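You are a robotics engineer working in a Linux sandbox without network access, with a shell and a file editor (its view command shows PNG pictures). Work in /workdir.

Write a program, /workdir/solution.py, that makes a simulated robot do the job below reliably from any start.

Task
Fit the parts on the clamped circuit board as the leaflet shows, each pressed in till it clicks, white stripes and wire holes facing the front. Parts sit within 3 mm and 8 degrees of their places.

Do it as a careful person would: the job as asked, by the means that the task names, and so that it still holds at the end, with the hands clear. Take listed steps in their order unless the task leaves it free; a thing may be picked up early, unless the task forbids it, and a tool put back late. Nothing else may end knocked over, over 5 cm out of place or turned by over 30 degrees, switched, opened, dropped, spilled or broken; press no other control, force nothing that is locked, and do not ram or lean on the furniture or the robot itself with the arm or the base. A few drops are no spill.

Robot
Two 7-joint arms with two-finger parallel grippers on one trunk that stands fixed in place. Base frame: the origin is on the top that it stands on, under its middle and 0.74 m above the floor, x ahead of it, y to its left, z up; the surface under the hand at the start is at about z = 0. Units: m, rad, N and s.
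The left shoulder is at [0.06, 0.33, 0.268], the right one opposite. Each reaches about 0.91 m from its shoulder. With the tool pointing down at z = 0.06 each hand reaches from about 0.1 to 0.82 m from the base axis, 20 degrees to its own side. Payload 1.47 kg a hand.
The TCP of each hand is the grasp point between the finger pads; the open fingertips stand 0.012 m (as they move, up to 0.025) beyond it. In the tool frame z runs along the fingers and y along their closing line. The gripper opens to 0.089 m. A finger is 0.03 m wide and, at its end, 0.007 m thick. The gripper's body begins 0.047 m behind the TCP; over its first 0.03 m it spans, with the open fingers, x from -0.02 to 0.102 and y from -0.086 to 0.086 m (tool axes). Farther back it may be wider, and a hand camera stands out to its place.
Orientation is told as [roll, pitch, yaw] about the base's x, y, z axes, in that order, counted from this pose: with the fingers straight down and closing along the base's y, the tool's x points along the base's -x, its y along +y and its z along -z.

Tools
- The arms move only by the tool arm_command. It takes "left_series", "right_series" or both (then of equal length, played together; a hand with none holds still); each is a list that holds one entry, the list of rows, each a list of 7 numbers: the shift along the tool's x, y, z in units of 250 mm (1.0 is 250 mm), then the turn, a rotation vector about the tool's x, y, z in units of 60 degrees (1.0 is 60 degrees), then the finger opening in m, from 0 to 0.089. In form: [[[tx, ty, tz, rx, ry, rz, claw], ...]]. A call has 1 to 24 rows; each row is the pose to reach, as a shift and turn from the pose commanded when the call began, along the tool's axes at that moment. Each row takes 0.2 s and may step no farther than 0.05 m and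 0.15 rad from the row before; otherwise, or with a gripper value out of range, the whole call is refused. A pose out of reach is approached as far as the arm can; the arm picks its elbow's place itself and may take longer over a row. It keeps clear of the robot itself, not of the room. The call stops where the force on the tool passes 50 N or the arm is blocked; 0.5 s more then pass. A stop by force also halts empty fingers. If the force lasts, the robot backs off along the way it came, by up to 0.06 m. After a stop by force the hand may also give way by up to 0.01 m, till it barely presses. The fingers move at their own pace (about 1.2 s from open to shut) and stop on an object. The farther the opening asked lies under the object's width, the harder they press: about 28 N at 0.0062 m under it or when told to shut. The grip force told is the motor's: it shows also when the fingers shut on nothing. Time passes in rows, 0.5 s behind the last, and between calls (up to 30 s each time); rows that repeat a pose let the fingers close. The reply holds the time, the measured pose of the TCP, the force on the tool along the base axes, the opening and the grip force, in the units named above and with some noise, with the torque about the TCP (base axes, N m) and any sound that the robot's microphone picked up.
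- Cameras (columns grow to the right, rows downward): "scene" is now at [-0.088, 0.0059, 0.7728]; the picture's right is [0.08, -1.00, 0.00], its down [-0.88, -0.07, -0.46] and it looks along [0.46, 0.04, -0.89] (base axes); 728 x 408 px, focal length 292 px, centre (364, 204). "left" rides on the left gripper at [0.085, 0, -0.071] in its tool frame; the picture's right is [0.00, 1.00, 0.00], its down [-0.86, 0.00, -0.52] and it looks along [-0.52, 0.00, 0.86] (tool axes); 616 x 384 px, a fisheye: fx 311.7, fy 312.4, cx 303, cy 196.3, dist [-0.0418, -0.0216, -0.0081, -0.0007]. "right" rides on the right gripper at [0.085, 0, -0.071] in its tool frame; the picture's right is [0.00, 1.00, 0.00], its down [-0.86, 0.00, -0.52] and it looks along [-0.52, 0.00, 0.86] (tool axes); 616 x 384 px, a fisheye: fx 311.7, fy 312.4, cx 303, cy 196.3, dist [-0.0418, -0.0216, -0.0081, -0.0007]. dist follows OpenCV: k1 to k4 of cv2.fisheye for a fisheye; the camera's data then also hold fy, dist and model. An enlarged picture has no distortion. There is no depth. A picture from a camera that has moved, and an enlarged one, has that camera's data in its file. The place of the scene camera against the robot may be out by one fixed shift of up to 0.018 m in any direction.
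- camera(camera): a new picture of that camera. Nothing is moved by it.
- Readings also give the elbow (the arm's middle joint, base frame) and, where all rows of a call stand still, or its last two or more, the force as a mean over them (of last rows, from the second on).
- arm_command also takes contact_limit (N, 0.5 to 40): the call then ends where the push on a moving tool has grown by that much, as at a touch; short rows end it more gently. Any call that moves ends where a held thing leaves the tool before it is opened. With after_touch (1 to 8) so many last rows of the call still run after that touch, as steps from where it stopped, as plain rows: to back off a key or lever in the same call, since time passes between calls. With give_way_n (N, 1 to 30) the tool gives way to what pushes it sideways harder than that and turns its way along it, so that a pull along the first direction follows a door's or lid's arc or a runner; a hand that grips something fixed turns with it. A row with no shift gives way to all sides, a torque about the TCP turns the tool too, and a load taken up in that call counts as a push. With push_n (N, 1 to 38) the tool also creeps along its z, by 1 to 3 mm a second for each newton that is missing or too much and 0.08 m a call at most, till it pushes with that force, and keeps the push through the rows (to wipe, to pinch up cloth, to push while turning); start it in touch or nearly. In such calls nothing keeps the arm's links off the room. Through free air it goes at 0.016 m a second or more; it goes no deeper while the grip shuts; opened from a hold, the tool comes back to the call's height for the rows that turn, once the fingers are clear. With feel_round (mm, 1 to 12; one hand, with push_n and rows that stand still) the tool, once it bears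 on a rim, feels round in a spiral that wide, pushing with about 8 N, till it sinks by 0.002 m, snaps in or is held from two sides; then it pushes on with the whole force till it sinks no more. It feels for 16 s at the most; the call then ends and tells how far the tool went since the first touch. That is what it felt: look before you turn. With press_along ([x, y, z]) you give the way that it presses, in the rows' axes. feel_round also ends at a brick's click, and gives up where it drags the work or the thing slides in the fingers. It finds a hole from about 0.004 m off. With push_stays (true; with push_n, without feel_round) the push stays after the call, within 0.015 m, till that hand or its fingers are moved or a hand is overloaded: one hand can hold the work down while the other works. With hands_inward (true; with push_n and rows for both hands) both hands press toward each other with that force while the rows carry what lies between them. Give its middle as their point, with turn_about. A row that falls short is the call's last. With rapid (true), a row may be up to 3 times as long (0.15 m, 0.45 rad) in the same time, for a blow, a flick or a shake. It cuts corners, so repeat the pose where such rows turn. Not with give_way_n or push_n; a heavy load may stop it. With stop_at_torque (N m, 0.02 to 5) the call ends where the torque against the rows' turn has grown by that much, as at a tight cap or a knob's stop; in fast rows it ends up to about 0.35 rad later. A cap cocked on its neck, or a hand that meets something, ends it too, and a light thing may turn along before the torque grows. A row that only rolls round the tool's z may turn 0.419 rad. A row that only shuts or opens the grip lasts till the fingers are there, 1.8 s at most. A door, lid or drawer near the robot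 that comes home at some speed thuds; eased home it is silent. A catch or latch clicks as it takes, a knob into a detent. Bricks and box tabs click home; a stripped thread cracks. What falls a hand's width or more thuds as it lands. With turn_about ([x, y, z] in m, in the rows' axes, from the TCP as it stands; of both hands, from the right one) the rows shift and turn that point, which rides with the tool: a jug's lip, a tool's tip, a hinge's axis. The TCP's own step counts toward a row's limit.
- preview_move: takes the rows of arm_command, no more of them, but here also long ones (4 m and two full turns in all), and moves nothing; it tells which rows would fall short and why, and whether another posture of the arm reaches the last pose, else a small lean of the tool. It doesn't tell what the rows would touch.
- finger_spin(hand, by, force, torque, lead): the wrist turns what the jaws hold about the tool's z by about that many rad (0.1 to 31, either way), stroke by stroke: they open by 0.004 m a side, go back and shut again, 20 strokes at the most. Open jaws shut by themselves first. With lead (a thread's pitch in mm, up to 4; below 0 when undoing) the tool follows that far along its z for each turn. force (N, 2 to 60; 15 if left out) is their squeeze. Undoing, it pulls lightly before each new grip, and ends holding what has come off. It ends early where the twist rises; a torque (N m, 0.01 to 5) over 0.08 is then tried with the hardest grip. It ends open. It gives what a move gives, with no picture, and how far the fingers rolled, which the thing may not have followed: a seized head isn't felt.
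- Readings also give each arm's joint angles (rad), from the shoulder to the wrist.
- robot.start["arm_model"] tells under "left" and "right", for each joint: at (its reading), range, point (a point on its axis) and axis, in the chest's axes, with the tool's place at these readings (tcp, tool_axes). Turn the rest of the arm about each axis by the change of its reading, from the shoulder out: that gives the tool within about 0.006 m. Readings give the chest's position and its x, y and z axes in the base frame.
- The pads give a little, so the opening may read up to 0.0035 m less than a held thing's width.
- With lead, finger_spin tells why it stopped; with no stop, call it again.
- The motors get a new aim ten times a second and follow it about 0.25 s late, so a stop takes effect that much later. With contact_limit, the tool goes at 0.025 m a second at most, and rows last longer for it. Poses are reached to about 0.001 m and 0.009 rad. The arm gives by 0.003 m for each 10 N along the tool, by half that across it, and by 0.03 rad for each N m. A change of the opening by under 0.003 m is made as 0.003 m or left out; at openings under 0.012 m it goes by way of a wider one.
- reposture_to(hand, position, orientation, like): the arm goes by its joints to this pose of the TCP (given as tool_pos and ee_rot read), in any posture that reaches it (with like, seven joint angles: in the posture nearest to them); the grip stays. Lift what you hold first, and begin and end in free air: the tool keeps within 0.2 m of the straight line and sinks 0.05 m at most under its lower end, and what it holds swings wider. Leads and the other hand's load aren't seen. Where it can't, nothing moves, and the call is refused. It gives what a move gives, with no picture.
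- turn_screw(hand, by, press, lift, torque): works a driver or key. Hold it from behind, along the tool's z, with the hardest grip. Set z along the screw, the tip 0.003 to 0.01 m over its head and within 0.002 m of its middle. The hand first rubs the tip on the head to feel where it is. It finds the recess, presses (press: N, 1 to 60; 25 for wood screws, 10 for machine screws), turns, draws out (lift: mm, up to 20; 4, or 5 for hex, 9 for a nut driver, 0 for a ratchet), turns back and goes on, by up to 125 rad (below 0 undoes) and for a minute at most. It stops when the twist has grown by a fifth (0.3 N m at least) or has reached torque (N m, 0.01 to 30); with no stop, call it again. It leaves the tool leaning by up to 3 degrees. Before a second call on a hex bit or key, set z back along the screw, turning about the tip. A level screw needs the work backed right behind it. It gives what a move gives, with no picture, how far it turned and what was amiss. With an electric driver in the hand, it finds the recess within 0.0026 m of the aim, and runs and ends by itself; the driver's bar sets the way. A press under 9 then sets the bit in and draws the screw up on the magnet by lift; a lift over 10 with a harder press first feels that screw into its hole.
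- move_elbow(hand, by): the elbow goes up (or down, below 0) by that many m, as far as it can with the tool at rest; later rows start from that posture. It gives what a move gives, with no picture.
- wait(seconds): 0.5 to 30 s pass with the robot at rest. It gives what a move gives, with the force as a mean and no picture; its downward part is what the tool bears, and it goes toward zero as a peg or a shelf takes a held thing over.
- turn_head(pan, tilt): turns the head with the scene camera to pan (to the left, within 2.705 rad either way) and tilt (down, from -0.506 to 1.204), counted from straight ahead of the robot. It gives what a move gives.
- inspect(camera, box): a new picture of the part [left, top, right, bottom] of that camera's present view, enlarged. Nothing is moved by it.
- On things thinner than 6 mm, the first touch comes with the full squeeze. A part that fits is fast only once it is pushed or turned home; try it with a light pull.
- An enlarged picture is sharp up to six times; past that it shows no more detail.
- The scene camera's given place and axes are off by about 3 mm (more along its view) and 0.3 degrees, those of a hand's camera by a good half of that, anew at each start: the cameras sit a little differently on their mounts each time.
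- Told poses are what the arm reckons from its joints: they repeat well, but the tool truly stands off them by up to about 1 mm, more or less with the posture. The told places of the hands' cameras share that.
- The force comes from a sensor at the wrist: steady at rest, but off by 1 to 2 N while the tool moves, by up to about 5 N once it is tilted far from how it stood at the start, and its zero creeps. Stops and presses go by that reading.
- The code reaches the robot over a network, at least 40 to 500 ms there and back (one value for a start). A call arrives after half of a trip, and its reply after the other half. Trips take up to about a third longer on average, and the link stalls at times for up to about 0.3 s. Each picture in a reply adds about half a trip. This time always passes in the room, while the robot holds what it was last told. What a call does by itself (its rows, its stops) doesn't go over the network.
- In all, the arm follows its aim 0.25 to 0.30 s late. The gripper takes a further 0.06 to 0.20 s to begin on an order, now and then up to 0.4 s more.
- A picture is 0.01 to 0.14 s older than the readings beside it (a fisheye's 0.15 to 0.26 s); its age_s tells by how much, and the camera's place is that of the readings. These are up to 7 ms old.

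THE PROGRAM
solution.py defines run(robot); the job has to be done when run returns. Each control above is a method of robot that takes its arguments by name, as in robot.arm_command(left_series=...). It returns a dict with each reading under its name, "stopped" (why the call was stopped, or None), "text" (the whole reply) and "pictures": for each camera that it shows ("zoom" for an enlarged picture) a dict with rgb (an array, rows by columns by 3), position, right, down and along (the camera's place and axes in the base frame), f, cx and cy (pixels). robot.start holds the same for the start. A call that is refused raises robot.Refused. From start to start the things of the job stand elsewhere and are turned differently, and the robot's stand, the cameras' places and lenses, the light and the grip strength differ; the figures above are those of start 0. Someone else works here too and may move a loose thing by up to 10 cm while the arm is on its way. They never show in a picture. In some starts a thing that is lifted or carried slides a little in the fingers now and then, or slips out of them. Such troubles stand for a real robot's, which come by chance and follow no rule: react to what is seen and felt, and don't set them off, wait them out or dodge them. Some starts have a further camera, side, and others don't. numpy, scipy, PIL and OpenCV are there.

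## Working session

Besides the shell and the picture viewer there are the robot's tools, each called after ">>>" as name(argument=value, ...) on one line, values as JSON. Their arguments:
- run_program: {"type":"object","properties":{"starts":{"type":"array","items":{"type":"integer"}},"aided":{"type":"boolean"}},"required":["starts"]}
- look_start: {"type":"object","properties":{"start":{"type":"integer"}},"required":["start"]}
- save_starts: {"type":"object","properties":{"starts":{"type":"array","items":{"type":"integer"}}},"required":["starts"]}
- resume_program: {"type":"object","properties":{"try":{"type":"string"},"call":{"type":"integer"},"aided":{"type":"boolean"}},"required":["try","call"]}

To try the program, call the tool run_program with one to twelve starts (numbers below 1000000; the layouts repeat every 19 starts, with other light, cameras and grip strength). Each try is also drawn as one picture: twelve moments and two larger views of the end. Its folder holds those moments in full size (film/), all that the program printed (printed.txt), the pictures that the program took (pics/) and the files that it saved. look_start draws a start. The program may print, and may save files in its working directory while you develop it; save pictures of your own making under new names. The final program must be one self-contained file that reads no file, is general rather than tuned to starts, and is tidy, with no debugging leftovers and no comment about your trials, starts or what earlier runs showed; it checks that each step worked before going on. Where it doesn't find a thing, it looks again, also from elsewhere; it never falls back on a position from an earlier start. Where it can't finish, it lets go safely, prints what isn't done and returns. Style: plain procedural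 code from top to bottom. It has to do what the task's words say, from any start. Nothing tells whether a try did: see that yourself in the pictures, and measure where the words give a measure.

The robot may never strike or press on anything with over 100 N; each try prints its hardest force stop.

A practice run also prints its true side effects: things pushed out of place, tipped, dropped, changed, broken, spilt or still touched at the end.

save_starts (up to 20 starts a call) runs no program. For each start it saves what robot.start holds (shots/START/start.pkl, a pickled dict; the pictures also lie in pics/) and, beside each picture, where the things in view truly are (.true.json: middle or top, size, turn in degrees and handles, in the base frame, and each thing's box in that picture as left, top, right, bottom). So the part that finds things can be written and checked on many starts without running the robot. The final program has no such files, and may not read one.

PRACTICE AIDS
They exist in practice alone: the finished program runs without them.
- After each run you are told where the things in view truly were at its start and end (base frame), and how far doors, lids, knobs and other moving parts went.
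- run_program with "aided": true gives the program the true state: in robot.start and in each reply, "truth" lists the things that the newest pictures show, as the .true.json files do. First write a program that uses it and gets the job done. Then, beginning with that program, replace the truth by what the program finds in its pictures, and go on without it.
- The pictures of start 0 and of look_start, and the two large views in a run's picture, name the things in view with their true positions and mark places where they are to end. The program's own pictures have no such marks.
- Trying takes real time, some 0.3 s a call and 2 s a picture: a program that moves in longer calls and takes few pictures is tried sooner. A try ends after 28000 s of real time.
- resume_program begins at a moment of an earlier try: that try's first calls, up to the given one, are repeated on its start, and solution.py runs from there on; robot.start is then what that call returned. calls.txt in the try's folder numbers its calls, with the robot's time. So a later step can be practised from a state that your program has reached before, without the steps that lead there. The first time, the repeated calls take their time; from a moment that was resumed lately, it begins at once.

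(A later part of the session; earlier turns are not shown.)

```bash
cd /workdir; wc -l src/*.py; cat build.sh; cat src/h_grasp.py
```

```text
   109 src/a_head.py
   157 src/b_models.py
   305 src/c_vision.py
    56 src/c_xboard.py
   159 src/d_arms.py
   221 src/e_move.py
    31 src/f_calib.py
   243 src/f_survey.py
   171 src/g_find.py
   408 src/h_grasp.py
   255 src/i_fit.py
  2115 total
#!/bin/bash
# build.sh final | build.sh WALL_LIMIT [STOP_AT [RESUME.pkl]]
cd /workdir
if [ "$1" = final ]; then cat src/*.py | grep -v '^\s*debug(' > solution.py
else { cat src/*.py dev/dbg.py dev/guard.py; echo "WALL_LIMIT, STOP_AT, RESUME = ${1:-1800}, ${2:-99}, '$3'"; } > solution.py; fi
python -c "import solution" && python -m pyflakes solution.py 2>/dev/null; wc -l solution.py


# ---------------------------------------------------------------- taking hold of a part
# A part is taken by its "top" (ready to be fitted), by its "foot" (to be passed to the other hand),
# or "anyhow" (to be laid down where there is more room).

FINGER_HALF = 0.016
HOVER = 0.045
LEAST_AREA = 12
ROCKINGS = [0.14 * np.array([1, 2, 3, 2, 1, 0, -1, -2, -3, -2, -1, 0] * 2),
            *(side * 0.115 * np.array([1, 2, 3, 4, 3, 2, 1, 0] * 2) for side in (1, -1))]


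def finger_points(widths, margin):
    """For each width, points in the room that the fingers sweep, counted from the middle between their tips."""
    x, side, share, level = np.array(list(itertools.product(np.linspace(-1, 1, 9), (1, -1), (0, 0.5, 1), range(5)))).T
    back, thickness = np.array([(0, 7), (5, 8), (11, 13), (22, 13), (35, 14)])[level.astype(int)].T * MM
    y = side * (np.asarray(widths)[:, None] / 2 + MM + share * (margin + thickness - MM))
    return np.stack(np.broadcast_arrays(x * FINGER_HALF, y, -back), -1)


def pinch(model, axes, tips):
    """For fingertip places in a part's frame: those places centred on what the pads meet, its widths and areas (mm2).

    Pins bear a pad only with their ends.
    """
    faces = model["faces"]
    bearing = np.where(faces[:, 7] == PAINTS.index("pin"), LEAST_AREA * (abs(axes[2, 1]) > 0.95), faces[:, 6])
    x, y, z = (faces[:, :3] @ axes).T
    spots = tips @ axes
    inside = np.minimum(0.015 - np.abs(x - spots[:, :1]), spots[:, 2:] - MM - z)
    ends = [np.where(inside > -1.5 * MM, side * y, -1).max(1) for side in (1, -1)]
    areas = [((inside > 1.5 * MM) & (side * y > end[:, None] - 0.6 * MM)) @ bearing for side, end in zip((1, -1), ends)]
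    spots[:, 1] = (ends[0] - ends[1]) / 2
    return spots @ axes.T, ends[0] + ends[1], np.minimum(*areas)


def tip_places(kind, role, axes):
    """Fingertip places to try, in the part's frame, and a bonus for the deeper and more central ones."""
    model = MODELS[kind]
    if role == "top":
        heights = np.arange(max(0.008, model["top"] - 0.022), model["top"] - 0.006, MM)
        return np.outer(heights, UP), 30 * (model["top"] - heights)
    if role == "foot":
        depths = np.arange(0, 14, 0.5) * MM
        return UP * FOOT[kind] * MM + FINGER_HALF * axes[:, 0] + np.outer(depths, axes[:, 2]), 30 * depths
    across, depths = np.array(list(itertools.product(np.arange(-21, 22, 3), np.arange(-14, 13, 1.5)))).T * MM
    return UP * model["top"] / 2 + np.outer(across, axes[:, 0]) + np.outer(depths, axes[:, 2]), 15 * depths - 1500 * across ** 2


def grasp_attitudes(model, pose, role):
    """Ways of turning the hand to a part, as the tool's axes in the part's frame, each with its merit."""
    level = np.arctan2(pose[1][2, 0], -pose[1][2, 1])
    rolls = [turn(UP * roll) for roll in (level + np.arange(24) * np.pi / 12 if model["round"] else np.arange(4) * np.pi / 2)]
    from_top = np.array([[0, 1, 0], [1, 0, 0], [0, 0, -1]])
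    if role == "top":
        return [(roll @ from_top, 1) for roll in rolls]
    if role == "foot":
        return [(roll @ turn([slant - np.pi / 2, 0, 0]) @ from_top, 1 - 2.5 * abs(slant)) for roll in rolls for slant in (0, -0.2, 0.2)]
    angles = np.arange(16) * np.pi / 8
    across = [(roll @ turn([angle, 0, 0]) @ from_top, 1.5 * abs(np.sin(angle))) for roll in rolls for angle in angles]
    return across + [(turn(UP * (angle + level * model["round"])) @ turn([0, way, 0]) @ from_top, -0.7)
                     for angle in np.arange(32) * np.pi / 16 for way in (np.pi / 2, -np.pi / 2)]


def grasp_options(cell, thing, role):
    """The best grasp that is clear of the surroundings, for each way of turning the hand to the part."""
    model, pose = MODELS[thing["kind"]], thing["pose"]
    near = [other for other in obstacles(cell, thing) if box_distance(thing["point"], [other]) < 0.08]
    options = []
    for axes, merit in grasp_attitudes(model, pose, role):
        rotation = pose[1] @ axes
        tilt = np.arccos(np.clip(-rotation[2, 2], -1, 1))
        if tilt > (1.2 if role == "anyhow" else 0.9):
            continue
        tips, bonus = tip_places(thing["kind"], role, axes)
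        tips, widths, areas = pinch(model, axes, tips)
        tips = place(pose, tips)
        centres = tips - np.outer(finger_reach(widths.clip(0)), rotation[:, 2])
        firm = (areas >= LEAST_AREA) & (column_gap(cell, centres, rotation) > 0.001 + cell["shyness"] / 3)
        tips, centres, widths = tips[firm], centres[firm], widths[firm]
        merits = merit + np.minimum(areas[firm] / 100, 1) + bonus[firm] - tilt ** 2
        for place_tried, axes_tried in cell["attempted"]:
            merits -= (np.linalg.norm(tips - place_tried, axis=1) < 0.012) * (np.linalg.norm(rotation - axes_tried) < 0.25)
        found = []
        for margin in (0.007, 0.0035) if firm.any() else ():
            points = tips[:, None] + finger_points(widths, margin) @ rotation.T
            gaps = box_distance(points, near).min(1)
            rated = merits + 60 * margin + 120 * np.minimum(gaps, 0.005)
            rated[(gaps < 1.2 * MM) | (points[..., 2].min(1) < 1.3 * MM)] = -np.inf
            k = rated.argmax()
            found.append({"merit": rated[k], "tool": (centres[k], rotation), "tips": tips[k], "width": widths[k],
                          "opening": widths[k] + 2 * margin, "role": role})
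        options += sorted((option for option in found if option["merit"] > -np.inf), key=lambda option: -option["merit"])[:1]
    return options


def block_holding(cell, thing):
    """The kitting block in which a pin of an upright part sticks, or None."""
    pins = place(thing["pose"], np.array([(x, y, -PIN_LENGTH / 2) for x, y in SHAPES[thing["kind"]][1]]) * MM)
    for block in cell["blocks"]:
        if thing["pose"][1][2, 2] > 0.9 and box_distance(pins, [block]).min() < 1.5 * MM:
            return block
    return None


def rocked(tool, point, angle):
    """A tool pose tipped round a point toward one of its fingers."""
    rotation = turn(angle * unit(np.cross(tool[1][:, 1], UP)))
    return point + rotation @ (tool[0] - point), rotation @ tool[1]


def holding_ways(cell, hand, thing, pulling):
    """Postures and poses for pressing shut fingertips on the block that holds a part, clear of the other arm's posture."""
    middle, axes, half = block_holding(cell, thing)
    points = place((middle, axes), list(itertools.product(np.linspace(-0.08, 0.08, 7), np.linspace(-0.055, 0.055, 5), [half[2]])))
    away = np.linalg.norm(points - thing["pose"][0], axis=1)
    usable = (away > 0.055) & (box_distance(points, [other["box"] for other in cell["loose"]]) > 0.025)
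    shut, shoulder = dict(cell, width={**cell["width"], hand: 0}), cell["arm"][hand]["points"][0]
    for point in points[usable][np.argsort(away[usable] + 0.5 * np.linalg.norm(points[usable] - shoulder, axis=1))][:12]:
        homeward = unit((shoulder - point) * (1, 1, 0))
        for aside, lean, roll in itertools.product((0, -0.5, 0.5, -1.1, 1.1), (0.6, 0.95), (0, np.pi)):
            rotation = axes_from(UP, -UP * np.cos(lean) - turn(UP * aside) @ homeward * np.sin(lean)) @ turn(UP * roll)
            tool = backed_off((point + UP * FINGER_HALF * np.sin(lean), rotation), finger_reach(0))
            found = find_posture(shut, hand, [shifted(tool, 0.04 * UP), tool], pulling)
            if found and found[0] < 3 and clearance(shut, hand, found[1], [], pulling)[0] > 0.025:
                yield found[1], tool


def plan_grasp(cell, thing, roles):
    """The best grasp in one of the roles, with the hand that can make it; or None.

    A part that sticks in a block is taken across its width, with room to rock it to both sides or at least to one.
    """
    stuck = block_holding(cell, thing) is not None
    options = [option for role in roles for option in grasp_options(cell, thing, role)]
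    if stuck:
        options = [dict(option, rocking=rocking, merit=option["merit"] + 100 * option["width"] + np.ptp(rocking))
                   for option in options if abs(option["tool"][1][2, 1]) < 0.1 for rocking in ROCKINGS]
    plans = []
    for option in sorted(options, key=lambda option: -option["merit"])[:120 if stuck else 40]:
        if plans and option["merit"] < max(plan["merit"] for plan in plans):
            break
        way = [backed_off(option["tool"], HOVER), option["tool"]]
        if stuck:
            way += [rocked(option["tool"], thing["pose"][0], end(option["rocking"])) for end in (min, max)]
        for hand in HANDS:
            trial = dict(cell, width={**cell["width"], hand: option["opening"]})
            found = find_posture(trial, hand, way)
            if found and (not stuck or any(holding_ways(trial, OTHER[hand], thing, found[1]))):
                cost = 0.3 * found[0] + 0.05 * is_parked(cell, hand) + 0.3 * abs(thing["point"][1] - 0.3 * SIDE[hand])
                plans.append(dict(option, hand=hand, way=way, merit=option["merit"] - cost))
    return max(plans, key=lambda plan: plan["merit"], default=None)


def stiffness(axes, shift, twist):
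    """A hold for refine: so stiff along and about each of three axes."""
    zero = np.zeros((3, 3))
    return np.block([[axes @ np.diag(shift) @ axes.T, zero], [zero, 1e-4 * axes @ np.diag(twist) @ axes.T]])


def squared_up(model, pose, width):
    """A part's pose in the tool frame once the pads have turned its faces to them and pushed it to the middle."""
    closing = pose[1][1].copy()
    if model["round"] and abs(closing[2]) < 0.7:
        closing[2] = 0
    else:
        closing[np.abs(closing) < np.abs(closing).max()] = 0
    rotation = turn(np.cross(pose[1] @ unit(closing), [0, 1, 0])) @ pose[1]
    pose = place(pose, model["middle"]) - rotation @ model["middle"], rotation
    centred, widths, _ = pinch(model, rotation.T, place(invert(pose), [UP * finger_reach(width)]))
    return shifted(pose, -place(pose, centred[0]) * (0, 1, 0) * (widths[0] > 0))


def grip(cell, hand, kind, pose, width):
    """Shut the fingers on the part at a pose; True if they come to rest at its width."""
    in_hand = squared_up(MODELS[kind], compose(invert(tool_pose(cell, hand)), pose), width)
    reached = set_fingers(cell, hand, 0)
    cell["holds"][hand] = {"kind": kind, "pose": in_hand}
    debug("grip", hand, kind, round(width, 4), reached, cell["reading"][hand + "_grasp_force"])
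    return width - 0.004 < reached < width + 0.0025


def still_holds(cell, hand):
    """Whether the part is still between the fingers; if not, the table has to be surveyed again."""
    if cell["holds"][hand] and cell["width"][hand] < 0.004:
        debug("LOST", hand, cell["holds"][hand]["kind"], tool_pose(cell, hand)[0])
        cell["holds"][hand], cell["stale"] = None, True
    return cell["holds"][hand] is not None


def let_go(cell, hand, opening):
    set_fingers(cell, hand, min(opening, OPEN))
    cell["holds"][hand] = None
    withdraw(cell, hand, HOVER)


def hold_down(cell, hand, thing):
    """Press on the block that holds a part, and keep pressing; True if the hand bears on it."""
    set_fingers(cell, hand, 0)
    for joints, tool in itertools.islice(holding_ways(cell, hand, thing, joints_of(cell, OTHER[hand])), 6):
        if travel(cell, hand, joints, shifted(tool, 0.04 * UP)):
            slide(cell, hand, shifted(tool, 0.003 * UP))
            command(cell, hand, np.zeros((3, 6)), push_n=30, press_along=(-UP @ tool[1]).tolist(), push_stays=True)
            return wrench(cell, hand)[0, 2] > 10
    return False


def pull_out(cell, thing, plan):
    """Rock a part out of its block, gripping it anew each round, while the other hand holds the block down.

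    True if the part is free and in the hand.
    """
    hand, pose, tool = plan["hand"], thing["pose"], tool_pose(cell, plan["hand"])
    unloaded, free = wrench(cell, hand), False
    room = plan["tips"][2] - FINGER_HALF * abs(tool[1][2, 0]) - pose[0][2]
    deep = shifted(tool, -UP * np.clip(room - 0.003, 0, 0.008))
    pressed = hold_down(cell, OTHER[hand], thing)
    for pull in np.minimum(3 + np.arange(20 if pressed else 0), 7) * MM:
        set_fingers(cell, hand, plan["width"] + 0.008)
        if slide(cell, hand, deep, step=0.005, contact_limit=12)["stopped"]:
            break
        if not grip(cell, hand, thing["kind"], shifted(pose, -0.003 * UP), plan["width"]):
            break
        command(cell, hand, [row_between(deep, shifted(rocked(deep, pose[0], angle), (pull + 0.25 * MM * k) * UP))
                             for k, angle in enumerate(plan["rocking"])])
        debug("rocked", wrench(cell, hand) - unloaded, cell["width"], cell["reading"]["stopped"])
        free = cell["width"][hand] > 0.004 and (np.linalg.norm(wrench(cell, hand) - unloaded, axis=1) < (1.2, 0.08)).all()
        if free:
            lift(cell, hand, 0.02)
            break
    if not free:
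        set_fingers(cell, hand, plan["opening"])
    if not is_parked(cell, OTHER[hand]):
        withdraw(cell, OTHER[hand], HOVER)
        park(cell, OTHER[hand])
    return free


def pick(cell, thing, plan):
    """Take a part as planned, after a last look at it, and lift it; True if the hand holds it and nothing else."""
    hand, model = plan["hand"], MODELS[thing["kind"]]
    grasp = compose(invert(thing["pose"]), plan["tool"])
    cell["attempted"].append((plan["tips"], plan["tool"][1]))
    set_fingers(cell, hand, plan["opening"])
    if not go_to(cell, hand, plan["way"]):
        return False
    view, unloaded = look(cell, hand, thing["point"], 0.04), wrench(cell, hand)
    score, pose = best_fit(model, [thing["pose"]], [view], (2.5, 1.2, 0.6), stiffness(np.eye(3), (0.2, 0.2, 300), (300, 300, 30)))
    debug("last look", model, thing["pose"], pose, score, view)
    if score < 0.3 * LEAST_EVIDENCE:
        return False
    tool = shifted(plan["tool"], (compose(pose, grasp)[0] - plan["tool"][0]) * (1, 1, 0))
    if not close_in(cell, hand, tool, HOVER - 0.01):
        return False
    if pull_out(cell, thing, plan) if "rocking" in plan else grip(cell, hand, thing["kind"], pose, plan["width"]):
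        lift(cell, hand, 0.06)
        debug("load", wrench(cell, hand) - unloaded)
        if (unloaded - wrench(cell, hand))[0, 2] < 1.4 or box_distance(thing["point"], cell["blocks"]) > 0.025:
            forget(cell, thing)
            return still_holds(cell, hand)
        slide(cell, hand, tool, step=0.005, contact_limit=8)
        cell["stale"] = True
    let_go(cell, hand, max(plan["opening"], cell["width"][hand] + 0.006))
    return False


def roll_clear(cell, thing):
    """Roll a lying can toward its freer side, under a light press of the shut fingertips; True if that was done."""
    model, axis = MODELS[thing["kind"]], thing["pose"][1][:, 2]
    if not model["round"] or abs(axis[2]) > 0.5:
        return False
    skin = place(thing["pose"], model["faces"][::4, :3])
    around = [(middle, axes, half) for middle, axes, half in obstacles(cell, thing)
              if middle[2] + np.abs(axes[2]) @ half > skin[:, 2].min() + 0.004]
    stroke = max((way * unit(np.cross(axis, UP)) for way in (0.024, -0.024)),
                 key=lambda stroke: np.quantile(box_distance(skin + stroke / 2, around), 0.05))
    tips, shut = thing["point"] + UP * model["high"][0], dict(cell, width=dict.fromkeys(HANDS, 0))
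    for roll, hand in itertools.product(np.array([0, 2, 1, 3]) * np.pi / 2, sorted(HANDS, key=lambda hand: -SIDE[hand] * tips[1])):
        rotation = axes_from(stroke, -UP) @ turn(UP * roll)
        fingers = place((tips, rotation), finger_points([0], 0)[0])
        tool = backed_off((tips, rotation), finger_reach(0))
        way = [shifted(tool, HOVER * UP), tool, shifted(tool, stroke)]
        if box_distance(np.vstack([fingers, fingers + stroke]), around).min() > MM and find_posture(shut, hand, way):
            set_fingers(cell, hand, 0)
            if go_to(cell, hand, way):
                slide(cell, hand, shifted(tool, 0.01 * UP))
                slide(cell, hand, shifted(tool, -0.01 * UP), step=0.002, contact_limit=3)
                command(cell, hand, np.outer(np.arange(1, 9) / 8, row_between(tool, way[2])), push_n=5)
                debug("dragged", hand, stroke, (tool_pose(cell, hand)[0] - way[2][0]) / MM, wrench(cell, hand)[0])
                lift(cell, hand, HOVER)
                thing["point"] = thing["point"] + stroke / 2
                return True
    return False


def make_room(cell, thing):
    """For a part that can't be taken: find out what lies beside it, else pick up such a neighbour, else roll the part.

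    False if none of this is possible.
    """
    beside = [other for other in cell["loose"] if other is not thing and np.linalg.norm(other["point"] - thing["point"]) < 0.06]
    unknown = [other for other in beside if not other["kind"]]
    for spot in unknown:
        likeliest = min(cell["to fit"], key=lambda kind: unlikeness(spot, kind))
        score, pose, kind = examine(cell, likeliest, spot["point"][None], SURE_EVIDENCE)
        forget(cell, spot)
        if score > SURE_EVIDENCE:
            enter(cell, kind, pose)
    if unknown:
        return True
    plans = ((other, plan_grasp(cell, other, ("anyhow",))) for other in beside)
    return any(plan and pick(cell, other, plan) for other, plan in plans) or roll_clear(cell, thing)


def pose_in_fingers(kind, pose, view):
    """The pose that a hand's picture shows for a held part, which may have slid, skewed or rolled from a pose."""
    model, axes = MODELS[kind], view["tool"][1]
    middle, by_top = place(pose, model["middle"]), abs(axes[:, 2] @ pose[1][:, 2]) > 0.7
    shift = (0.6, 10, 0.6) if by_top else (1.5, 10, 1.5)
    hold = stiffness(axes, shift, (3 if model["round"] and not by_top else 300, 3, 300))
    score, fitted = best_fit(model, [pose], [view], (1.5, 0.8, 0.5), hold)
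    slips = [compose((middle + axes @ (x, 0, z), turn(angle * axes[:, 1])), shifted(pose, -middle))
             for x, z, angle in itertools.product((-0.003, 0, 0.003), np.arange(-9, 7, 3) * MM, (-0.25, 0, 0.25))]
    slipped = best_fit(model, slips, [view], (2, 1, 0.5), hold)
    debug("slipped", round(score), round(slipped[0]))
    if slipped[0] > score + 6:
        score, fitted = slipped
    skews = [compose((middle, turn(angle * axes[:, axis])), shifted(fitted, -middle)) for axis in (0, 2) for angle in (-0.15, 0.15)]
    skewed = best_fit(model, skews, [view], (2, 1, 0.5), stiffness(axes, shift, (3, 3, 3)))
    debug("skewed", round(score), round(skewed[0]))
    if skewed[0] > score + 15:
        score, fitted = skewed
    if by_top or model["round"]:
        others = [np.pi] if by_top else np.arange(1, 12) * np.pi / 6
        same, other = (best_fit(model, [rolled(fitted, roll) for roll in rolls], [view], (1, 0.5), hold) for rolls in ([0], others))
        debug("rolled", round(same[0]), round(other[0]))
        only_lettering_differs = kind == "film capacitor"
        if other[0] > max(score, same[0]) + (0 if only_lettering_differs else 10):
            score, fitted = other
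    debug("in hand", model, pose, fitted, score, view)
    return fitted


def look_in_hand(cell, hand, also=None):
    """Measure how the part sits in the fingers. Returns the picture, which may show a further point; None if it is gone."""
    held = cell["holds"][hand]
    middle = place(compose(tool_pose(cell, hand), held["pose"]), MODELS[held["kind"]]["middle"])
    view = look(cell, hand, middle if also is None else (middle + also) / 2, 0.036 if also is None else 0.048)
    if not still_holds(cell, hand):
        return None
    held["pose"] = compose(invert(view["tool"]), pose_in_fingers(held["kind"], compose(view["tool"], held["pose"]), view))
    return view


def free_places(cell, hand):
    """Places on the mat with room all round and well within reach; near ones that were not used before come first."""
    points = np.array(list(itertools.product(np.arange(0.18, 0.56, 0.02), np.arange(-0.56, 0.57, 0.02), [0.005])))
    merit = np.minimum(box_distance(points, obstacles(cell) + grown(cell["tall"], 0.08)), 0.065)
    merit -= 0.04 * np.linalg.norm(points - tool_pose(cell, hand)[0], axis=1)
    for arm in cell["arm"].values():
        merit -= 0.5 * np.maximum(0, 0.27 - np.linalg.norm((points - arm["points"][0])[:, :2], axis=1))
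    for used, _ in cell["attempted"][-3:]:
        merit -= 0.02 * (np.linalg.norm(points - used, axis=1) < 0.06)
    return points[np.argsort(-merit)[:150:3]] * (1, 1, 0)


def resting_lean(held):
    """How far to lean the tool about its closing line for a held part to rest on a side, or on four pins."""
    rotation = held["pose"][1]
    if MODELS[held["kind"]]["round"]:
        sides = [np.cross(rotation[:, 2], [0, 1, 0]) if abs(rotation[1, 2]) < 0.5 else UP]
    else:
        sides = [side for side in rotation.T[:2] if abs(side[1]) < 0.5]
    sides += [-side for side in sides]
    if len(SHAPES[held["kind"]][1]) == 4 and abs(rotation[1, 2]) < 0.5:
        sides.append(-rotation[:, 2])
    return np.clip(min((np.arctan2(side[0], side[2]) for side in sides), key=abs), -0.8, 0.8)


def put_down(cell, hand):
    """Lay what a hand holds on a free place, as nearly flat as the grasp allows, and let go."""
    if not still_holds(cell, hand):
        return
    held = cell["holds"][hand]
    model, lean = MODELS[held["kind"]], resting_lean(held)
    width = cell["width"][hand]
    solid = np.vstack([place(held["pose"], model["corners"]), finger_points([width], 0)[0] + UP * finger_reach(width)])
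    for point in free_places(cell, hand):
        plans = []
        for heading in np.arange(8) * np.pi / 4:
            rotation = turn(UP * heading) @ TOOL_DOWN @ turn([0, -lean, 0])
            tool = point - rotation @ place(held["pose"], model["middle"]) * (1, 1, 0) - UP * (solid @ rotation[2]).min(), rotation
            found = find_posture(cell, hand, [shifted(tool, 0.05 * UP), shifted(tool, 0.002 * UP)])
            if found:
                plans.append((found[0], tool))
        tool = min(plans, key=lambda plan: plan[0])[1] if plans else None
        if tool and go_to(cell, hand, [shifted(tool, 0.05 * UP), shifted(tool, 0.002 * UP)]):
            slide(cell, hand, shifted(tool, 0.012 * UP))
            slide(cell, hand, shifted(tool, -0.003 * UP), step=0.003, contact_limit=4)
            cell["loose"].append(dict(as_thing(held["kind"], compose(tool, held["pose"])), point=point + 0.012 * UP))
            break
    else:
        tool = tool_pose(cell, hand)
        slide(cell, hand, shifted(tool, -UP * tool[0][2]), step=0.01, contact_limit=4)
        cell["stale"] = True
    debug("put down", hand, tool[0])
    let_go(cell, hand, width + 0.014)
```

```bash
cd /workdir; cat src/i_fit.py; grep -n "shyness" src/*.py
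```

```text
# ---------------------------------------------------------------- passing a part on and fitting it
ON_PINS = (PIN_LENGTH - 0.3) * MM


def hand_over(cell, giver):
    """Pass a part that is held by its foot to the other hand, which takes it by its top; True if that holds it."""
    taker, held = OTHER[giver], cell["holds"][giver]
    model, side = MODELS[held["kind"]], SIDE[giver]
    rotation = turn([0, 1.05, 0]) @ axes_from(np.array([0, side, -1.0]), [0, -side, -1])
    crossed = np.array([[0, 0, 1], [0, -1, 0], [1, 0, 0]])

    def taking():
        """The taker's pose in the giver's tool frame, and the width and area that it would hold."""
        tips = np.array([-FINGER_HALF - 0.002, 0, place(held["pose"], UP * (model["top"] - 0.005))[2]])
        _, widths, areas = pinch(model, held["pose"][1].T @ crossed, place(invert(held["pose"]), tips[None]))
        width = np.clip(widths[0], 0.01, 0.05)
        return backed_off((tips, crossed), finger_reach(width)), width, areas[0]

    relative, width, _ = taking()
    set_fingers(cell, taker, width + 0.014)
    for height in (0.1, 0.125, 0.15):
        station = backed_off((np.array([max(0.18, cell["board"][0][0] - 0.145), 0, height]), rotation), 0.02)
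        meeting = compose(station, relative)
        ways = {giver: [station, backed_off(station, HOVER)], taker: [backed_off(meeting, HOVER), meeting]}
        if all(find_posture(cell, hand, poses) for hand, poses in ways.items()):
            break
    if not (all(go_to(cell, hand, poses) and still_holds(cell, giver) for hand, poses in ways.items()) and look_in_hand(cell, giver)):
        return False
    relative, width, area = taking()
    debug("taking", relative[0] / MM, width, area)
    if area < LEAST_AREA or held["pose"][1][0, 2] > -0.88:
        return False
    if not (close_in(cell, taker, compose(tool_pose(cell, giver), relative), 0.025) and still_holds(cell, giver)):
        withdraw(cell, taker, HOVER)
        return False
    if not grip(cell, taker, held["kind"], compose(tool_pose(cell, giver), held["pose"]), width):
        let_go(cell, taker, width + 0.02)
        return False
    let_go(cell, giver, cell["width"][giver] + 0.014)
    park(cell, giver)
    return still_holds(cell, taker)


def seat_on(board, index):
    _, x, y = PLACES[index]
    return compose(board, (np.array([x, y, 0]) * MM, np.eye(3)))


def over_seat(cell, hand, seat, height):
    """The tool pose that puts the held part so high over its seat."""
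    return compose(shifted(seat, height * UP), invert(cell["holds"][hand]["pose"]))


def height_over(cell, hand, seat):
    return compose(tool_pose(cell, hand), cell["holds"][hand]["pose"])[0][2] - seat[0][2]


def take_aim(cell, hand, index):
    """Hold the part over its place and measure both in one picture; returns the seat's pose, or None."""
    held, seat = cell["holds"][hand], seat_on(cell["board"], index)
    if held["kind"] == "ring choke" and held["pose"][1][0, 1] > 0:
        held["pose"] = rolled(held["pose"], np.pi)
    for _ in range(3):
        hover = over_seat(cell, hand, seat, 0.02)
        if np.linalg.norm(tool_pose(cell, hand)[0] - hover[0]) > 0.02 or np.linalg.norm(tool_pose(cell, hand)[1] - hover[1]) > 0.3:
            if tool_pose(cell, hand)[0][2] < 0.1:
                lift(cell, hand, 0.04)
            if not (go_to(cell, hand, [shifted(hover, 0.045 * UP), shifted(hover, -0.015 * UP)]) and still_holds(cell, hand)):
                return None
        slide(cell, hand, hover, step=0.012)
        view = look_in_hand(cell, hand, seat[0])
        if view is None:
            return None
        holes, pixels = find_rings(view, cell["board"], HOLES, 4)
        board, count = fit_board(view, cell["board"], holes, pixels, (0.05, 0.05, 10, 3))
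        seat = seat_on(board, index)
        debug("aim", count, (seat[0] - seat_on(cell["board"], index)[0]) / MM)
        aimed = over_seat(cell, hand, seat, 0.02)
        if np.linalg.norm(aimed[0] - hover[0]) < 0.003 and np.linalg.norm(turn_between(aimed[1], hover[1])) < 0.08:
            break
    return seat


def bear_down(cell, hand, home, force):
    """Go down toward a tool position in steps, till a click is heard or a force is reached, and ease off again.

    Under a load the arm gives outward, so a loaded step is steered inward and away from any sideways force.
    While the pins still stand on top of the board, the force stays below that at which a part slides in the fingers.
    Returns the least height over that position.
    """
    unloaded, load, aim = wrench(cell, hand)[0], np.zeros(3), tool_pose(cell, hand)[0]
    inward, off = unit((cell["arm"][hand]["points"][0] - home) * (1, 1, 0)), aim - home
    for _ in range(20):
        steer = (0.6 * inward + np.clip(0.2 * load, -1, 1)) * MM if load[2] > 1.5 else -0.6 * off
        shift = steer * (1, 1, 0) - 2 * MM * UP
        nudge(cell, hand, shift)
        aim, load, off = aim + shift, wrench(cell, hand)[0] - unloaded, tool_pose(cell, hand)[0] - home
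        debug("step", ((aim - home) / MM).round(1), (off / MM).round(1), load.round(1), cell["clicked"])
        if cell["clicked"] or off[2] < -2.5 * MM or load[2] > (force if off[2] < ON_PINS else min(force, 10)):
            break
    nudge(cell, hand, home + off - aim)
    return off[2]


def feel_depth(cell, hand, seat, aside):
    """Set the pins down beside their holes to learn how far the part is from the camera, which pictures show poorly.

    False if they don't touch about where they should.
    """
    held = cell["holds"][hand]
    beside = over_seat(cell, hand, compose(seat, (aside, np.eye(3))), 0)
    slide(cell, hand, shifted(beside, 0.01 * UP), step=0.006, contact_limit=5)
    excess = bear_down(cell, hand, beside[0], 3) - PIN_LENGTH * MM
    debug("depth", held["kind"], excess / MM)
    ray = held["pose"][0] - cell["mount"][hand]
    held["pose"] = shifted(held["pose"], -ray * excess / (beside[1] @ ray)[2])
    lift(cell, hand, 0.005)
    return still_holds(cell, hand) and abs(excess) < 0.006


def push_home(cell, hand, kind, seat):
    """Let go of a part that stands in its holes, and press on its top with the shut fingertips."""
    let_go(cell, hand, cell["width"][hand] + 0.008)
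    rotation = axes_from(tool_pose(cell, hand)[1][:, 0], -UP)
    on_top = backed_off((seat[0] + UP * MODELS[kind]["top"], rotation), finger_reach(0))
    slide(cell, hand, backed_off(on_top, 0.03))
    set_fingers(cell, hand, 0)
    slide(cell, hand, backed_off(on_top, 0.009), step=0.008)
    debug("hop", "tips", np.zeros(3))
    bear_down(cell, hand, on_top[0], 34)
    withdraw(cell, hand, HOVER)


def press_in(cell, hand, seat, spiral):
    """Press the held part into its seat, feeling round for the holes if the pins stay on top; True if it has sunk in."""
    home = over_seat(cell, hand, seat, 0)
    slide(cell, hand, shifted(home, 0.011 * UP))
    debug("hop", 0, ((tool_pose(cell, hand)[0] - home[0]) / MM).round(1))
    height = bear_down(cell, hand, home[0], 30)
    if height > 0.004 and not cell["clicked"] and still_holds(cell, hand):
        debug("hop", spiral, ((tool_pose(cell, hand)[0] - home[0]) / MM).round(1))
        command(cell, hand, np.zeros((3, 6)), push_n=8, press_along=(-UP @ home[1]).tolist(), feel_round=spiral)
        debug("felt", cell["reading"]["stopped"], ((tool_pose(cell, hand)[0] - home[0]) / MM).round(1))
        if not cell["clicked"]:
            height = bear_down(cell, hand, home[0] + (tool_pose(cell, hand)[0] - home[0]) * (1, 1, 0), 30)
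    return height < 0.004


def insert(cell, hand, index):
    """Fit the held part at its place, aiming anew and feeling wider after a miss; True once it has clicked home."""
    kind, x, _ = PLACES[index]
    for spiral in (2, 3, 4):
        seat = take_aim(cell, hand, index)
        if seat is None:
            return False
        cell["clicked"] = False
        sunk = feel_depth(cell, hand, seat, np.array([-2 * np.sign(x), -3.5, 0]) * MM) and press_in(cell, hand, seat, spiral)
        if cell["clicked"]:
            let_go(cell, hand, cell["width"][hand] + 0.008)
        elif sunk and look_in_hand(cell, hand) and height_over(cell, hand, seat) < 0.0035:
            push_home(cell, hand, kind, seat)
            cell["stale"] |= not cell["clicked"]
        if not still_holds(cell, hand):
            break
        lift(cell, hand, 0.012)
    if not cell["clicked"]:
        lift(cell, hand, 0.04)
    return cell["clicked"]


def fit_part(cell, index):
    """Find, take and fit the part for one place, beginning anew after a mishap; True if it is fitted."""
    kind, missed = PLACES[index][0], 0
    cell["failed"], cell["shyness"] = {hand: [] for hand in HANDS}, 0
    cell["to fit"] = list(dict.fromkeys(later for later, _, _ in PLACES[index:]))
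    for _ in range(14):
        thing = find_part(cell, kind)
        if thing is None:
            return False
        plan = missed % 3 < 2 and plan_grasp(cell, thing, ("top", "foot")) or plan_grasp(cell, thing, ("anyhow",))
        debug("plan", kind, plan and {k: v for k, v in plan.items() if k not in ("tool", "way", "rocking")})
        if (plan is None or missed >= 3) and make_room(cell, thing):
            missed = 0
        elif plan is None:
            thing["tried"].add(kind)
        elif not pick(cell, thing, plan):
            missed += 1
        elif plan["role"] != "anyhow":
            hand = plan["hand"]
            if plan["role"] == "foot":
                hand = OTHER[hand] if hand_over(cell, hand) else None
            if hand and insert(cell, hand, index):
                cell["fitted"].append(as_thing(kind, seat_on(cell["board"], index)))
                return True
        if cell["holds"]["left"] or cell["holds"]["right"]:
            missed = 0
        for hand in HANDS:
            put_down(cell, hand)
    return False


def new_cell(robot):
    """All that the program knows; till it has looked, the whole table counts as cluttered."""
    start = robot.start
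    cell = {"robot": robot, "lens": start["pictures"], "arm": {hand: read_arm(start, hand) for hand in HANDS},
            "asked": dict.fromkeys(HANDS, OPEN), "holds": dict.fromkeys(HANDS), "mount": dict.fromkeys(HANDS, CAMERA_AT),
            "mat": dict.fromkeys(HANDS), "scene error": np.zeros(3), "rounds": 0, "stale": False, "clicked": False,
            "tall": [box(standing(0, 0), (520, -400, 0), (800, 400, 270))],
            "low": [box(standing(0, 0), (-1000, -1000, 0), (1000, 1000, 60))], "loose": [], "fitted": [],
            "attempted": [], "failed": {hand: [] for hand in HANDS}, "shyness": 0}
    note(cell, start)
    return cell


def out_of_place(cell):
    """The kinds of the fitted parts that don't show at their places in a last look over the board."""
    gone = []
    for low, high in ((-92, -2), (47, 96)):
        parts = [part for part, (_, x, _) in zip(cell["fitted"], PLACES) if low <= x <= high]
        views = two_views(cell, place(cell["board"], np.array([(low + high) / 2, 0, 15]) * MM), 0.085) if parts else []
        for part in parts if views else []:
            own = [{key: value for key, value in view.items() if key != "paints"} for view in views]
            score, pose = best_fit(MODELS[part["kind"]], [part["pose"]], own, (1.5, 0.8, 0.5), stiffness(np.eye(3), (3, 3, 3), (300, 300, 300)))
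            debug("closing", part["kind"], round(score), (pose[0] - part["pose"][0]) / MM)
            if score < -LEAST_EVIDENCE:
                gone.append(part["kind"])
    return gone


def fit_parts(cell):
    """Fit the parts in the leaflet's order, ending at one that can't be fitted; returns the kinds that are missing."""
    try:
        for index in range(len(cell["fitted"]), len(PLACES)):
            debug("=====", index, cell)
            if not fit_part(cell, index):
                break
    except cell["robot"].Refused as refusal:
        print("The robot refused a move:", refusal)
        for hand in HANDS:
            put_down(cell, hand)
    missing = out_of_place(cell) + [kind for kind, _, _ in PLACES[len(cell["fitted"]):]]
    for hand in HANDS:
        park(cell, hand)
    return missing


def run(robot):
    cell = new_cell(robot)
    if not learn_cell(cell):
        print("Not done: the circuit board was not found, so no part is fitted.")
        return
    missing = fit_parts(cell)
    print("Not done: " + ", ".join(missing) + " not fitted." if missing else "All parts are fitted and clicked home.")
src/d_arms.py:117:    needed[:, :3] += 0.025 + cell["shyness"]
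src/d_arms.py:118:    needed[:, -len(trunk):] += cell["shyness"]
src/e_move.py:65:    cell["shyness"] = min(cell["shyness"] + 0.005, 0.015)
src/h_grasp.py:80:        firm = (areas >= LEAST_AREA) & (column_gap(cell, centres, rotation) > 0.001 + cell["shyness"] / 3)
src/i_fit.py:176:    cell["failed"], cell["shyness"] = {hand: [] for hand in HANDS}, 0
src/i_fit.py:212:            "attempted": [], "failed": {hand: [] for hand in HANDS}, "shyness": 0}
```

```bash
cd /workdir; cat src/d_arms.py; cat dev/t10.py
```

```text
# ---------------------------------------------------------------- arm model

OPEN = 0.089
CAMERA_AT = np.array([0.085, 0.0, -0.071])
CAMERA_AXES = axes_from(np.array([0.0, 1.0, 0.0]), [-0.519, 0.0, 0.855])
PARK = np.array([-1.45, -0.45, 0.0, 2.5, 0.0, 1.1, -1.0])
SEEDS = np.array([[swing, 0.0, 0.0, 2.2, 0.0, 1.0, roll] for swing in (-0.4, 1.0) for roll in (-2.4, 0.0, 2.4)]
                 + [[0.5 - lean, -0.5, lean, 2.4, 0.5 * lean, 1.2, roll] for lean in (-1, 1) for roll in (-2.6, 2.6)])


def finger_reach(width):
    """How far the fingertips stand beyond the TCP; they swing on 55 mm links."""
    return np.sqrt(0.055 ** 2 - (width / 2 - 0.009) ** 2) - 0.030


def read_arm(start, hand):
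    model = start["arm_model"][hand]
    chest = np.array(start["chest position"]), np.array(start["chest axes"]).T
    axes = unit(np.array(model["axis"]) @ chest[1].T)
    cross = np.cross(np.eye(3), axes[:, None])
    tool_axes = Rotation.from_matrix(np.array(model["tool_axes"]).T).as_matrix()
    return {"at": np.array(model["at"]), "range": np.array(model["range"]).T, "points": place(chest, model["point"]),
            "axes": axes, "cross": cross, "tool": compose(chest, (np.array(model["tcp"]), tool_axes))}


def forward(arm, joints):
    """Tool positions, tool axes, joint points and joint axes for rows of joint angles."""
    change = np.atleast_2d(joints) - arm["at"]
    rotation, shift = np.eye(3)[None], np.zeros((len(change), 3))
    points, axes = np.zeros((2, len(change), 7, 3))
    for j, cross in enumerate(arm["cross"]):
        points[:, j] = rotation @ arm["points"][j] + shift
        axes[:, j] = rotation @ arm["axes"][j]
        angle = change[:, j, None, None]
        rotation = rotation @ (np.eye(3) + np.sin(angle) * cross + (1 - np.cos(angle)) * (cross @ cross))
        shift = points[:, j] - rotation @ arm["points"][j]
    return rotation @ arm["tool"][0] + shift, rotation @ arm["tool"][1], points, axes


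def inverse(arm, pose, joints, easing=35):
    """Joint angles for a pose from each row of seeds, and which of them reach it."""
    joints = np.array(np.atleast_2d(joints), float)
    low, high = arm["range"]
    for step in range(easing + 12):
        position, rotation, points, axes = forward(arm, joints)
        error = np.hstack([pose[0] - position, 0.3 * turn_between(rotation, pose[1])])
        motion = np.concatenate([np.cross(axes, position[:, None] - points), 0.3 * axes], 2)
        jacobian = motion.transpose(0, 2, 1)
        ease = np.zeros_like(joints)
        if step < easing:
            ease = np.maximum(0, low + 0.5 - joints) - np.maximum(0, joints - high + 0.5)
            ease -= joints * [0, 0, 0.15, 0, 0.03, 0, 0]
        rest = error[..., None] - jacobian @ ease[..., None]
        change = ease + (motion @ np.linalg.solve(jacobian @ motion + 1e-4 * np.eye(6), rest))[..., 0]
        change *= np.minimum(1, 0.4 / (np.abs(change).max(1, keepdims=True) + 1e-9))
        joints = np.clip(joints + change, low, high)
    return joints, np.linalg.norm(error, axis=1) < 0.5 * MM


def joint_room(arm, joints):
    return np.minimum(joints - arm["range"][0], arm["range"][1] - joints).min(-1)


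def hand_balls(width, holding, tips):
    """Rows of (x, y, z, radius) in the tool frame that cover the hand; with tips, also its fingertips and their load."""
    tip, half = finger_reach(width), width / 2
    balls = [(0.091, 0, -0.081, 0.022), (0.062, 0, -0.104, 0.014), (-0.038, 0, -0.098, 0.022),
             (0, 0, -0.13, 0.047), (0, 0, -0.175, 0.047), (0, 0, -0.22, 0.052), (0, 0, -0.265, 0.05)]
    for side in (1, -1):
        balls += [(0, side * 0.022, -0.067, 0.028), (0, side * 0.018, -0.1, 0.036),
                  (0, side * (half + 0.012), tip - 0.048, 0.015), (0, side * (0.8 * half + 0.034), tip - 0.075, 0.016)]
        if tips:
            balls += [(x, side * (half + 0.005), tip - z, 0.009) for x in (-0.009, 0.009) for z in (0.007, 0.025)]
    if tips and holding:
        balls.append((0, 0, 0.026, 0.024))
    return np.array(balls)


def body_balls(cell, hand, joints, tips=True):
    """Middles and radii of the balls that cover an arm and its hand."""
    position, rotation, points, _ = forward(cell["arm"][hand], joints)
    balls = hand_balls(cell["width"][hand], cell["holds"][hand], tips)
    shoulder, elbow, wrist = points[:, 1], points[:, 3], points[:, 5]
    links = [shoulder + (points[:, 2] - shoulder) * k for k in (0, 0.35, 0.7)]
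    links += [elbow + (wrist - elbow) * k for k in (0, 0.3, 0.55, 0.8, 1)]
    middles = np.concatenate([np.stack(links, 1), position[:, None] + balls[:, :3] @ rotation.transpose(0, 2, 1)], 1)
    return middles, np.concatenate([[0.11, 0.085, 0.07, 0.1, 0.075, 0.06, 0.07, 0.075], balls[:, 3]])


def trunk_balls(cell):
    """Rows of (x, y, z, radius) that cover the two arm columns and the camera mast with its foot and its drive."""
    balls = [(-0.02 - 0.06 * z, 0, z, 0.05) for z in np.arange(0, 0.85, 0.05)]
    balls += [(-0.015, 0, 0, 0.075), (0.02, 0, 0.093, 0.036), (0.05, 0, 0.093, 0.036)]
    for hand in HANDS:
        x, y, _ = cell["arm"][hand]["points"][0]
        balls += [(x, y, z, 0.058) for z in np.arange(0.03, 0.25, 0.04)] + [(x, y, -0.005, 0.068)]
    return np.array(balls)


def column_gap(cell, positions, rotations):
    """For tool poses, the gap to the room round the columns, out of which the robot keeps its fingers as if wide open."""
    tips = positions[:, None] + corners_of((-15, -52, -30), (15, 52, 12)) @ np.swapaxes(rotations, -1, -2)
    middles = np.array([arm["points"][0][:2] + (0.017, 0) for arm in cell["arm"].values()])
    return np.linalg.norm(tips[:, :, None, :2] - middles, axis=-1).min((1, 2)) - 0.069


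def clearance(cell, hand, joints, boxes, other_joints=None, tips=True):
    """Least gap of an arm to the table, the boxes and the rest of the robot, for each posture."""
    middles, radii = body_balls(cell, hand, joints, tips)
    middles, radii = middles[:, 3:], radii[3:]
    gap = (np.minimum(box_distance(middles, boxes), middles[..., 2]) - radii).min(1)
    others, other_radii = body_balls(cell, OTHER[hand], joints_of(cell, OTHER[hand]) if other_joints is None else other_joints)
    trunk = trunk_balls(cell)
    needed = radii[:, None] + np.concatenate([other_radii, trunk[:, 3]])
    needed[:, :3] += 0.025 + cell["shyness"]
    needed[:, -len(trunk):] += cell["shyness"]
    needed[:5, -len(trunk):] -= np.where(trunk[:, 1] == 0, 0.01, 0.08)
    apart = np.linalg.norm(middles[:, :, None] - np.vstack([others[0], trunk[:, :3]]), axis=-1) - needed
    return np.min([gap, apart.min((1, 2)), column_gap(cell, *forward(cell["arm"][hand], joints)[:2])], 0)


def joints_of(cell, hand):
    return np.array(cell["reading"][hand + "_joint angles"])


def tool_pose(cell, hand):
    reading = cell["reading"]
    rotation = Rotation.from_euler("xyz", reading[hand + "_ee_rot"]).as_matrix() @ TOOL_DOWN
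    return np.array(reading[hand + "_tool_pos"]), rotation


def find_posture(cell, hand, poses, other_joints=PARK):
    """The best free posture for the first pose from which the arm can go on to the others.

    In the later poses the fingertips may be close to things. Returns (cost, joint angles), or None.
    """
    arm = cell["arm"][hand]
    now = joints_of(cell, hand)
    joints, good = inverse(arm, poses[0], np.vstack([SEEDS, now]))
    joints = joints[good]
    if not len(joints):
        return None
    room, following = joint_room(arm, joints), joints
    boxes = obstacles(cell)
    good = clearance(cell, hand, joints, boxes, other_joints) > 0.004
    for pose in poses[1:]:
        following, reached = inverse(arm, pose, following, easing=0)
        room = np.minimum(room, joint_room(arm, following))
        good &= reached & (clearance(cell, hand, following, boxes, other_joints, tips=False) > -0.002)
    stretch = np.maximum(0, 1.0 - following[:, 3])
    cost = (6 * np.maximum(0, 0.3 - room) + 0.4 * np.abs(joints[:, 2]) + 0.2 * np.abs(joints[:, 4]) + stretch
            + np.maximum(0, 0.2 - joints[:, 5]) + 0.06 * np.abs(joints - now).max(1))
    for failed in cell["failed"][hand]:
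        cost += 5 * (np.abs(joints - failed).max(1) < 0.3)
    cost[~good | (room < 0.06) | (stretch > 0.4) | (joints[:, 1] < -1.3) | (joints[:, 3] > 2.8)] = np.inf
    best = np.argmin(cost)
    return (cost[best], joints[best]) if np.isfinite(cost[best]) else None
from lib import *
import lib, multiprocessing as mp, os, re
cell=C('053_start16',6); cell['to fit']=list(MODELS); cell['low']=cell['low'][:5]; cell['blocks']=[]; cell['attempted']=[]
# resting attitudes as seen in runs
cache='/workdir/dev/rest.pkl'
if not os.path.exists(cache):
    R={}
    for run in sorted(glob.glob('/workdir/runs/0[34][689]*')):
        for l in open(run+'/log.txt') if os.path.exists(run+'/log.txt') else []:
            m=re.search(r'examine d(\d+) .*-> (\D+) (\d+) \[.* 0\.0(0\d|1[0-7])\s*\] tilt (\d+)',l)
            if m and int(m[3])>65 and 80<int(m[5])<105 and len(R.get(m[2],[]))<25:
                d=dload(os.path.basename(run),int(m[1])); z=place(d['pose'],MODELS[d['kind']]['corners'])[:,2].min()
                if abs(z)<0.002: R.setdefault(d['kind'],[]).append((d['pose'][0][2]-z,d['pose'][1]))
    pickle.dump(R,open(cache,'wb'))
R=pickle.load(open(cache,'rb'))
def case(i):
    rng=np.random.default_rng(i); kind=list(MODELS)[i%9]; z,rot=R[kind][rng.integers(len(R[kind]))]
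    while True:
        r,a=rng.uniform(0.097,0.16),rng.uniform(-np.pi,np.pi); p=np.array([0.06+r*np.cos(a),0.33+r*np.sin(a),0])
        if p[0]>0.05 and (p[1]<0.4 or p[0]>0.12): break
    p[1]*=rng.choice([1,-1]); rot=turn(UP*rng.uniform(0,7))@rot
    mid=rot@MODELS[kind]['middle']; return kind,(p-mid*(1,1,0)+UP*z,rot),r
def one(i):
    kind,pose,r=case(i); th=as_thing(kind,pose); res=[]; t=time.time()
    for sh in SH:
        c=dict(cell,loose=[th],shyness=sh)
        p=plan_grasp(c,th,('top','foot')) or plan_grasp(c,th,('anyhow',))
        res.append(p['role'][:3] if p else None)
        if p: break
    return i,kind,th['point'][:2].round(3).tolist(),round(r,3),res,round(time.time()-t,1)
SH=[float(x) for x in sys.argv[2].split(',')]
if __name__=='__main__':
    ids=range(int(sys.argv[1])) if ',' not in sys.argv[1] else [int(x) for x in sys.argv[1].split(',')]
    with mp.Pool(2) as P: out=P.map(one,ids,1)
    for o in out:
        if o[4][0] is None: print(*o)
    print(len(out),'first fail',sum(o[4][0] is None for o in out),'all fail',sum(o[4][-1] is None for o in out),'max t',max(o[5] for o in out))
```

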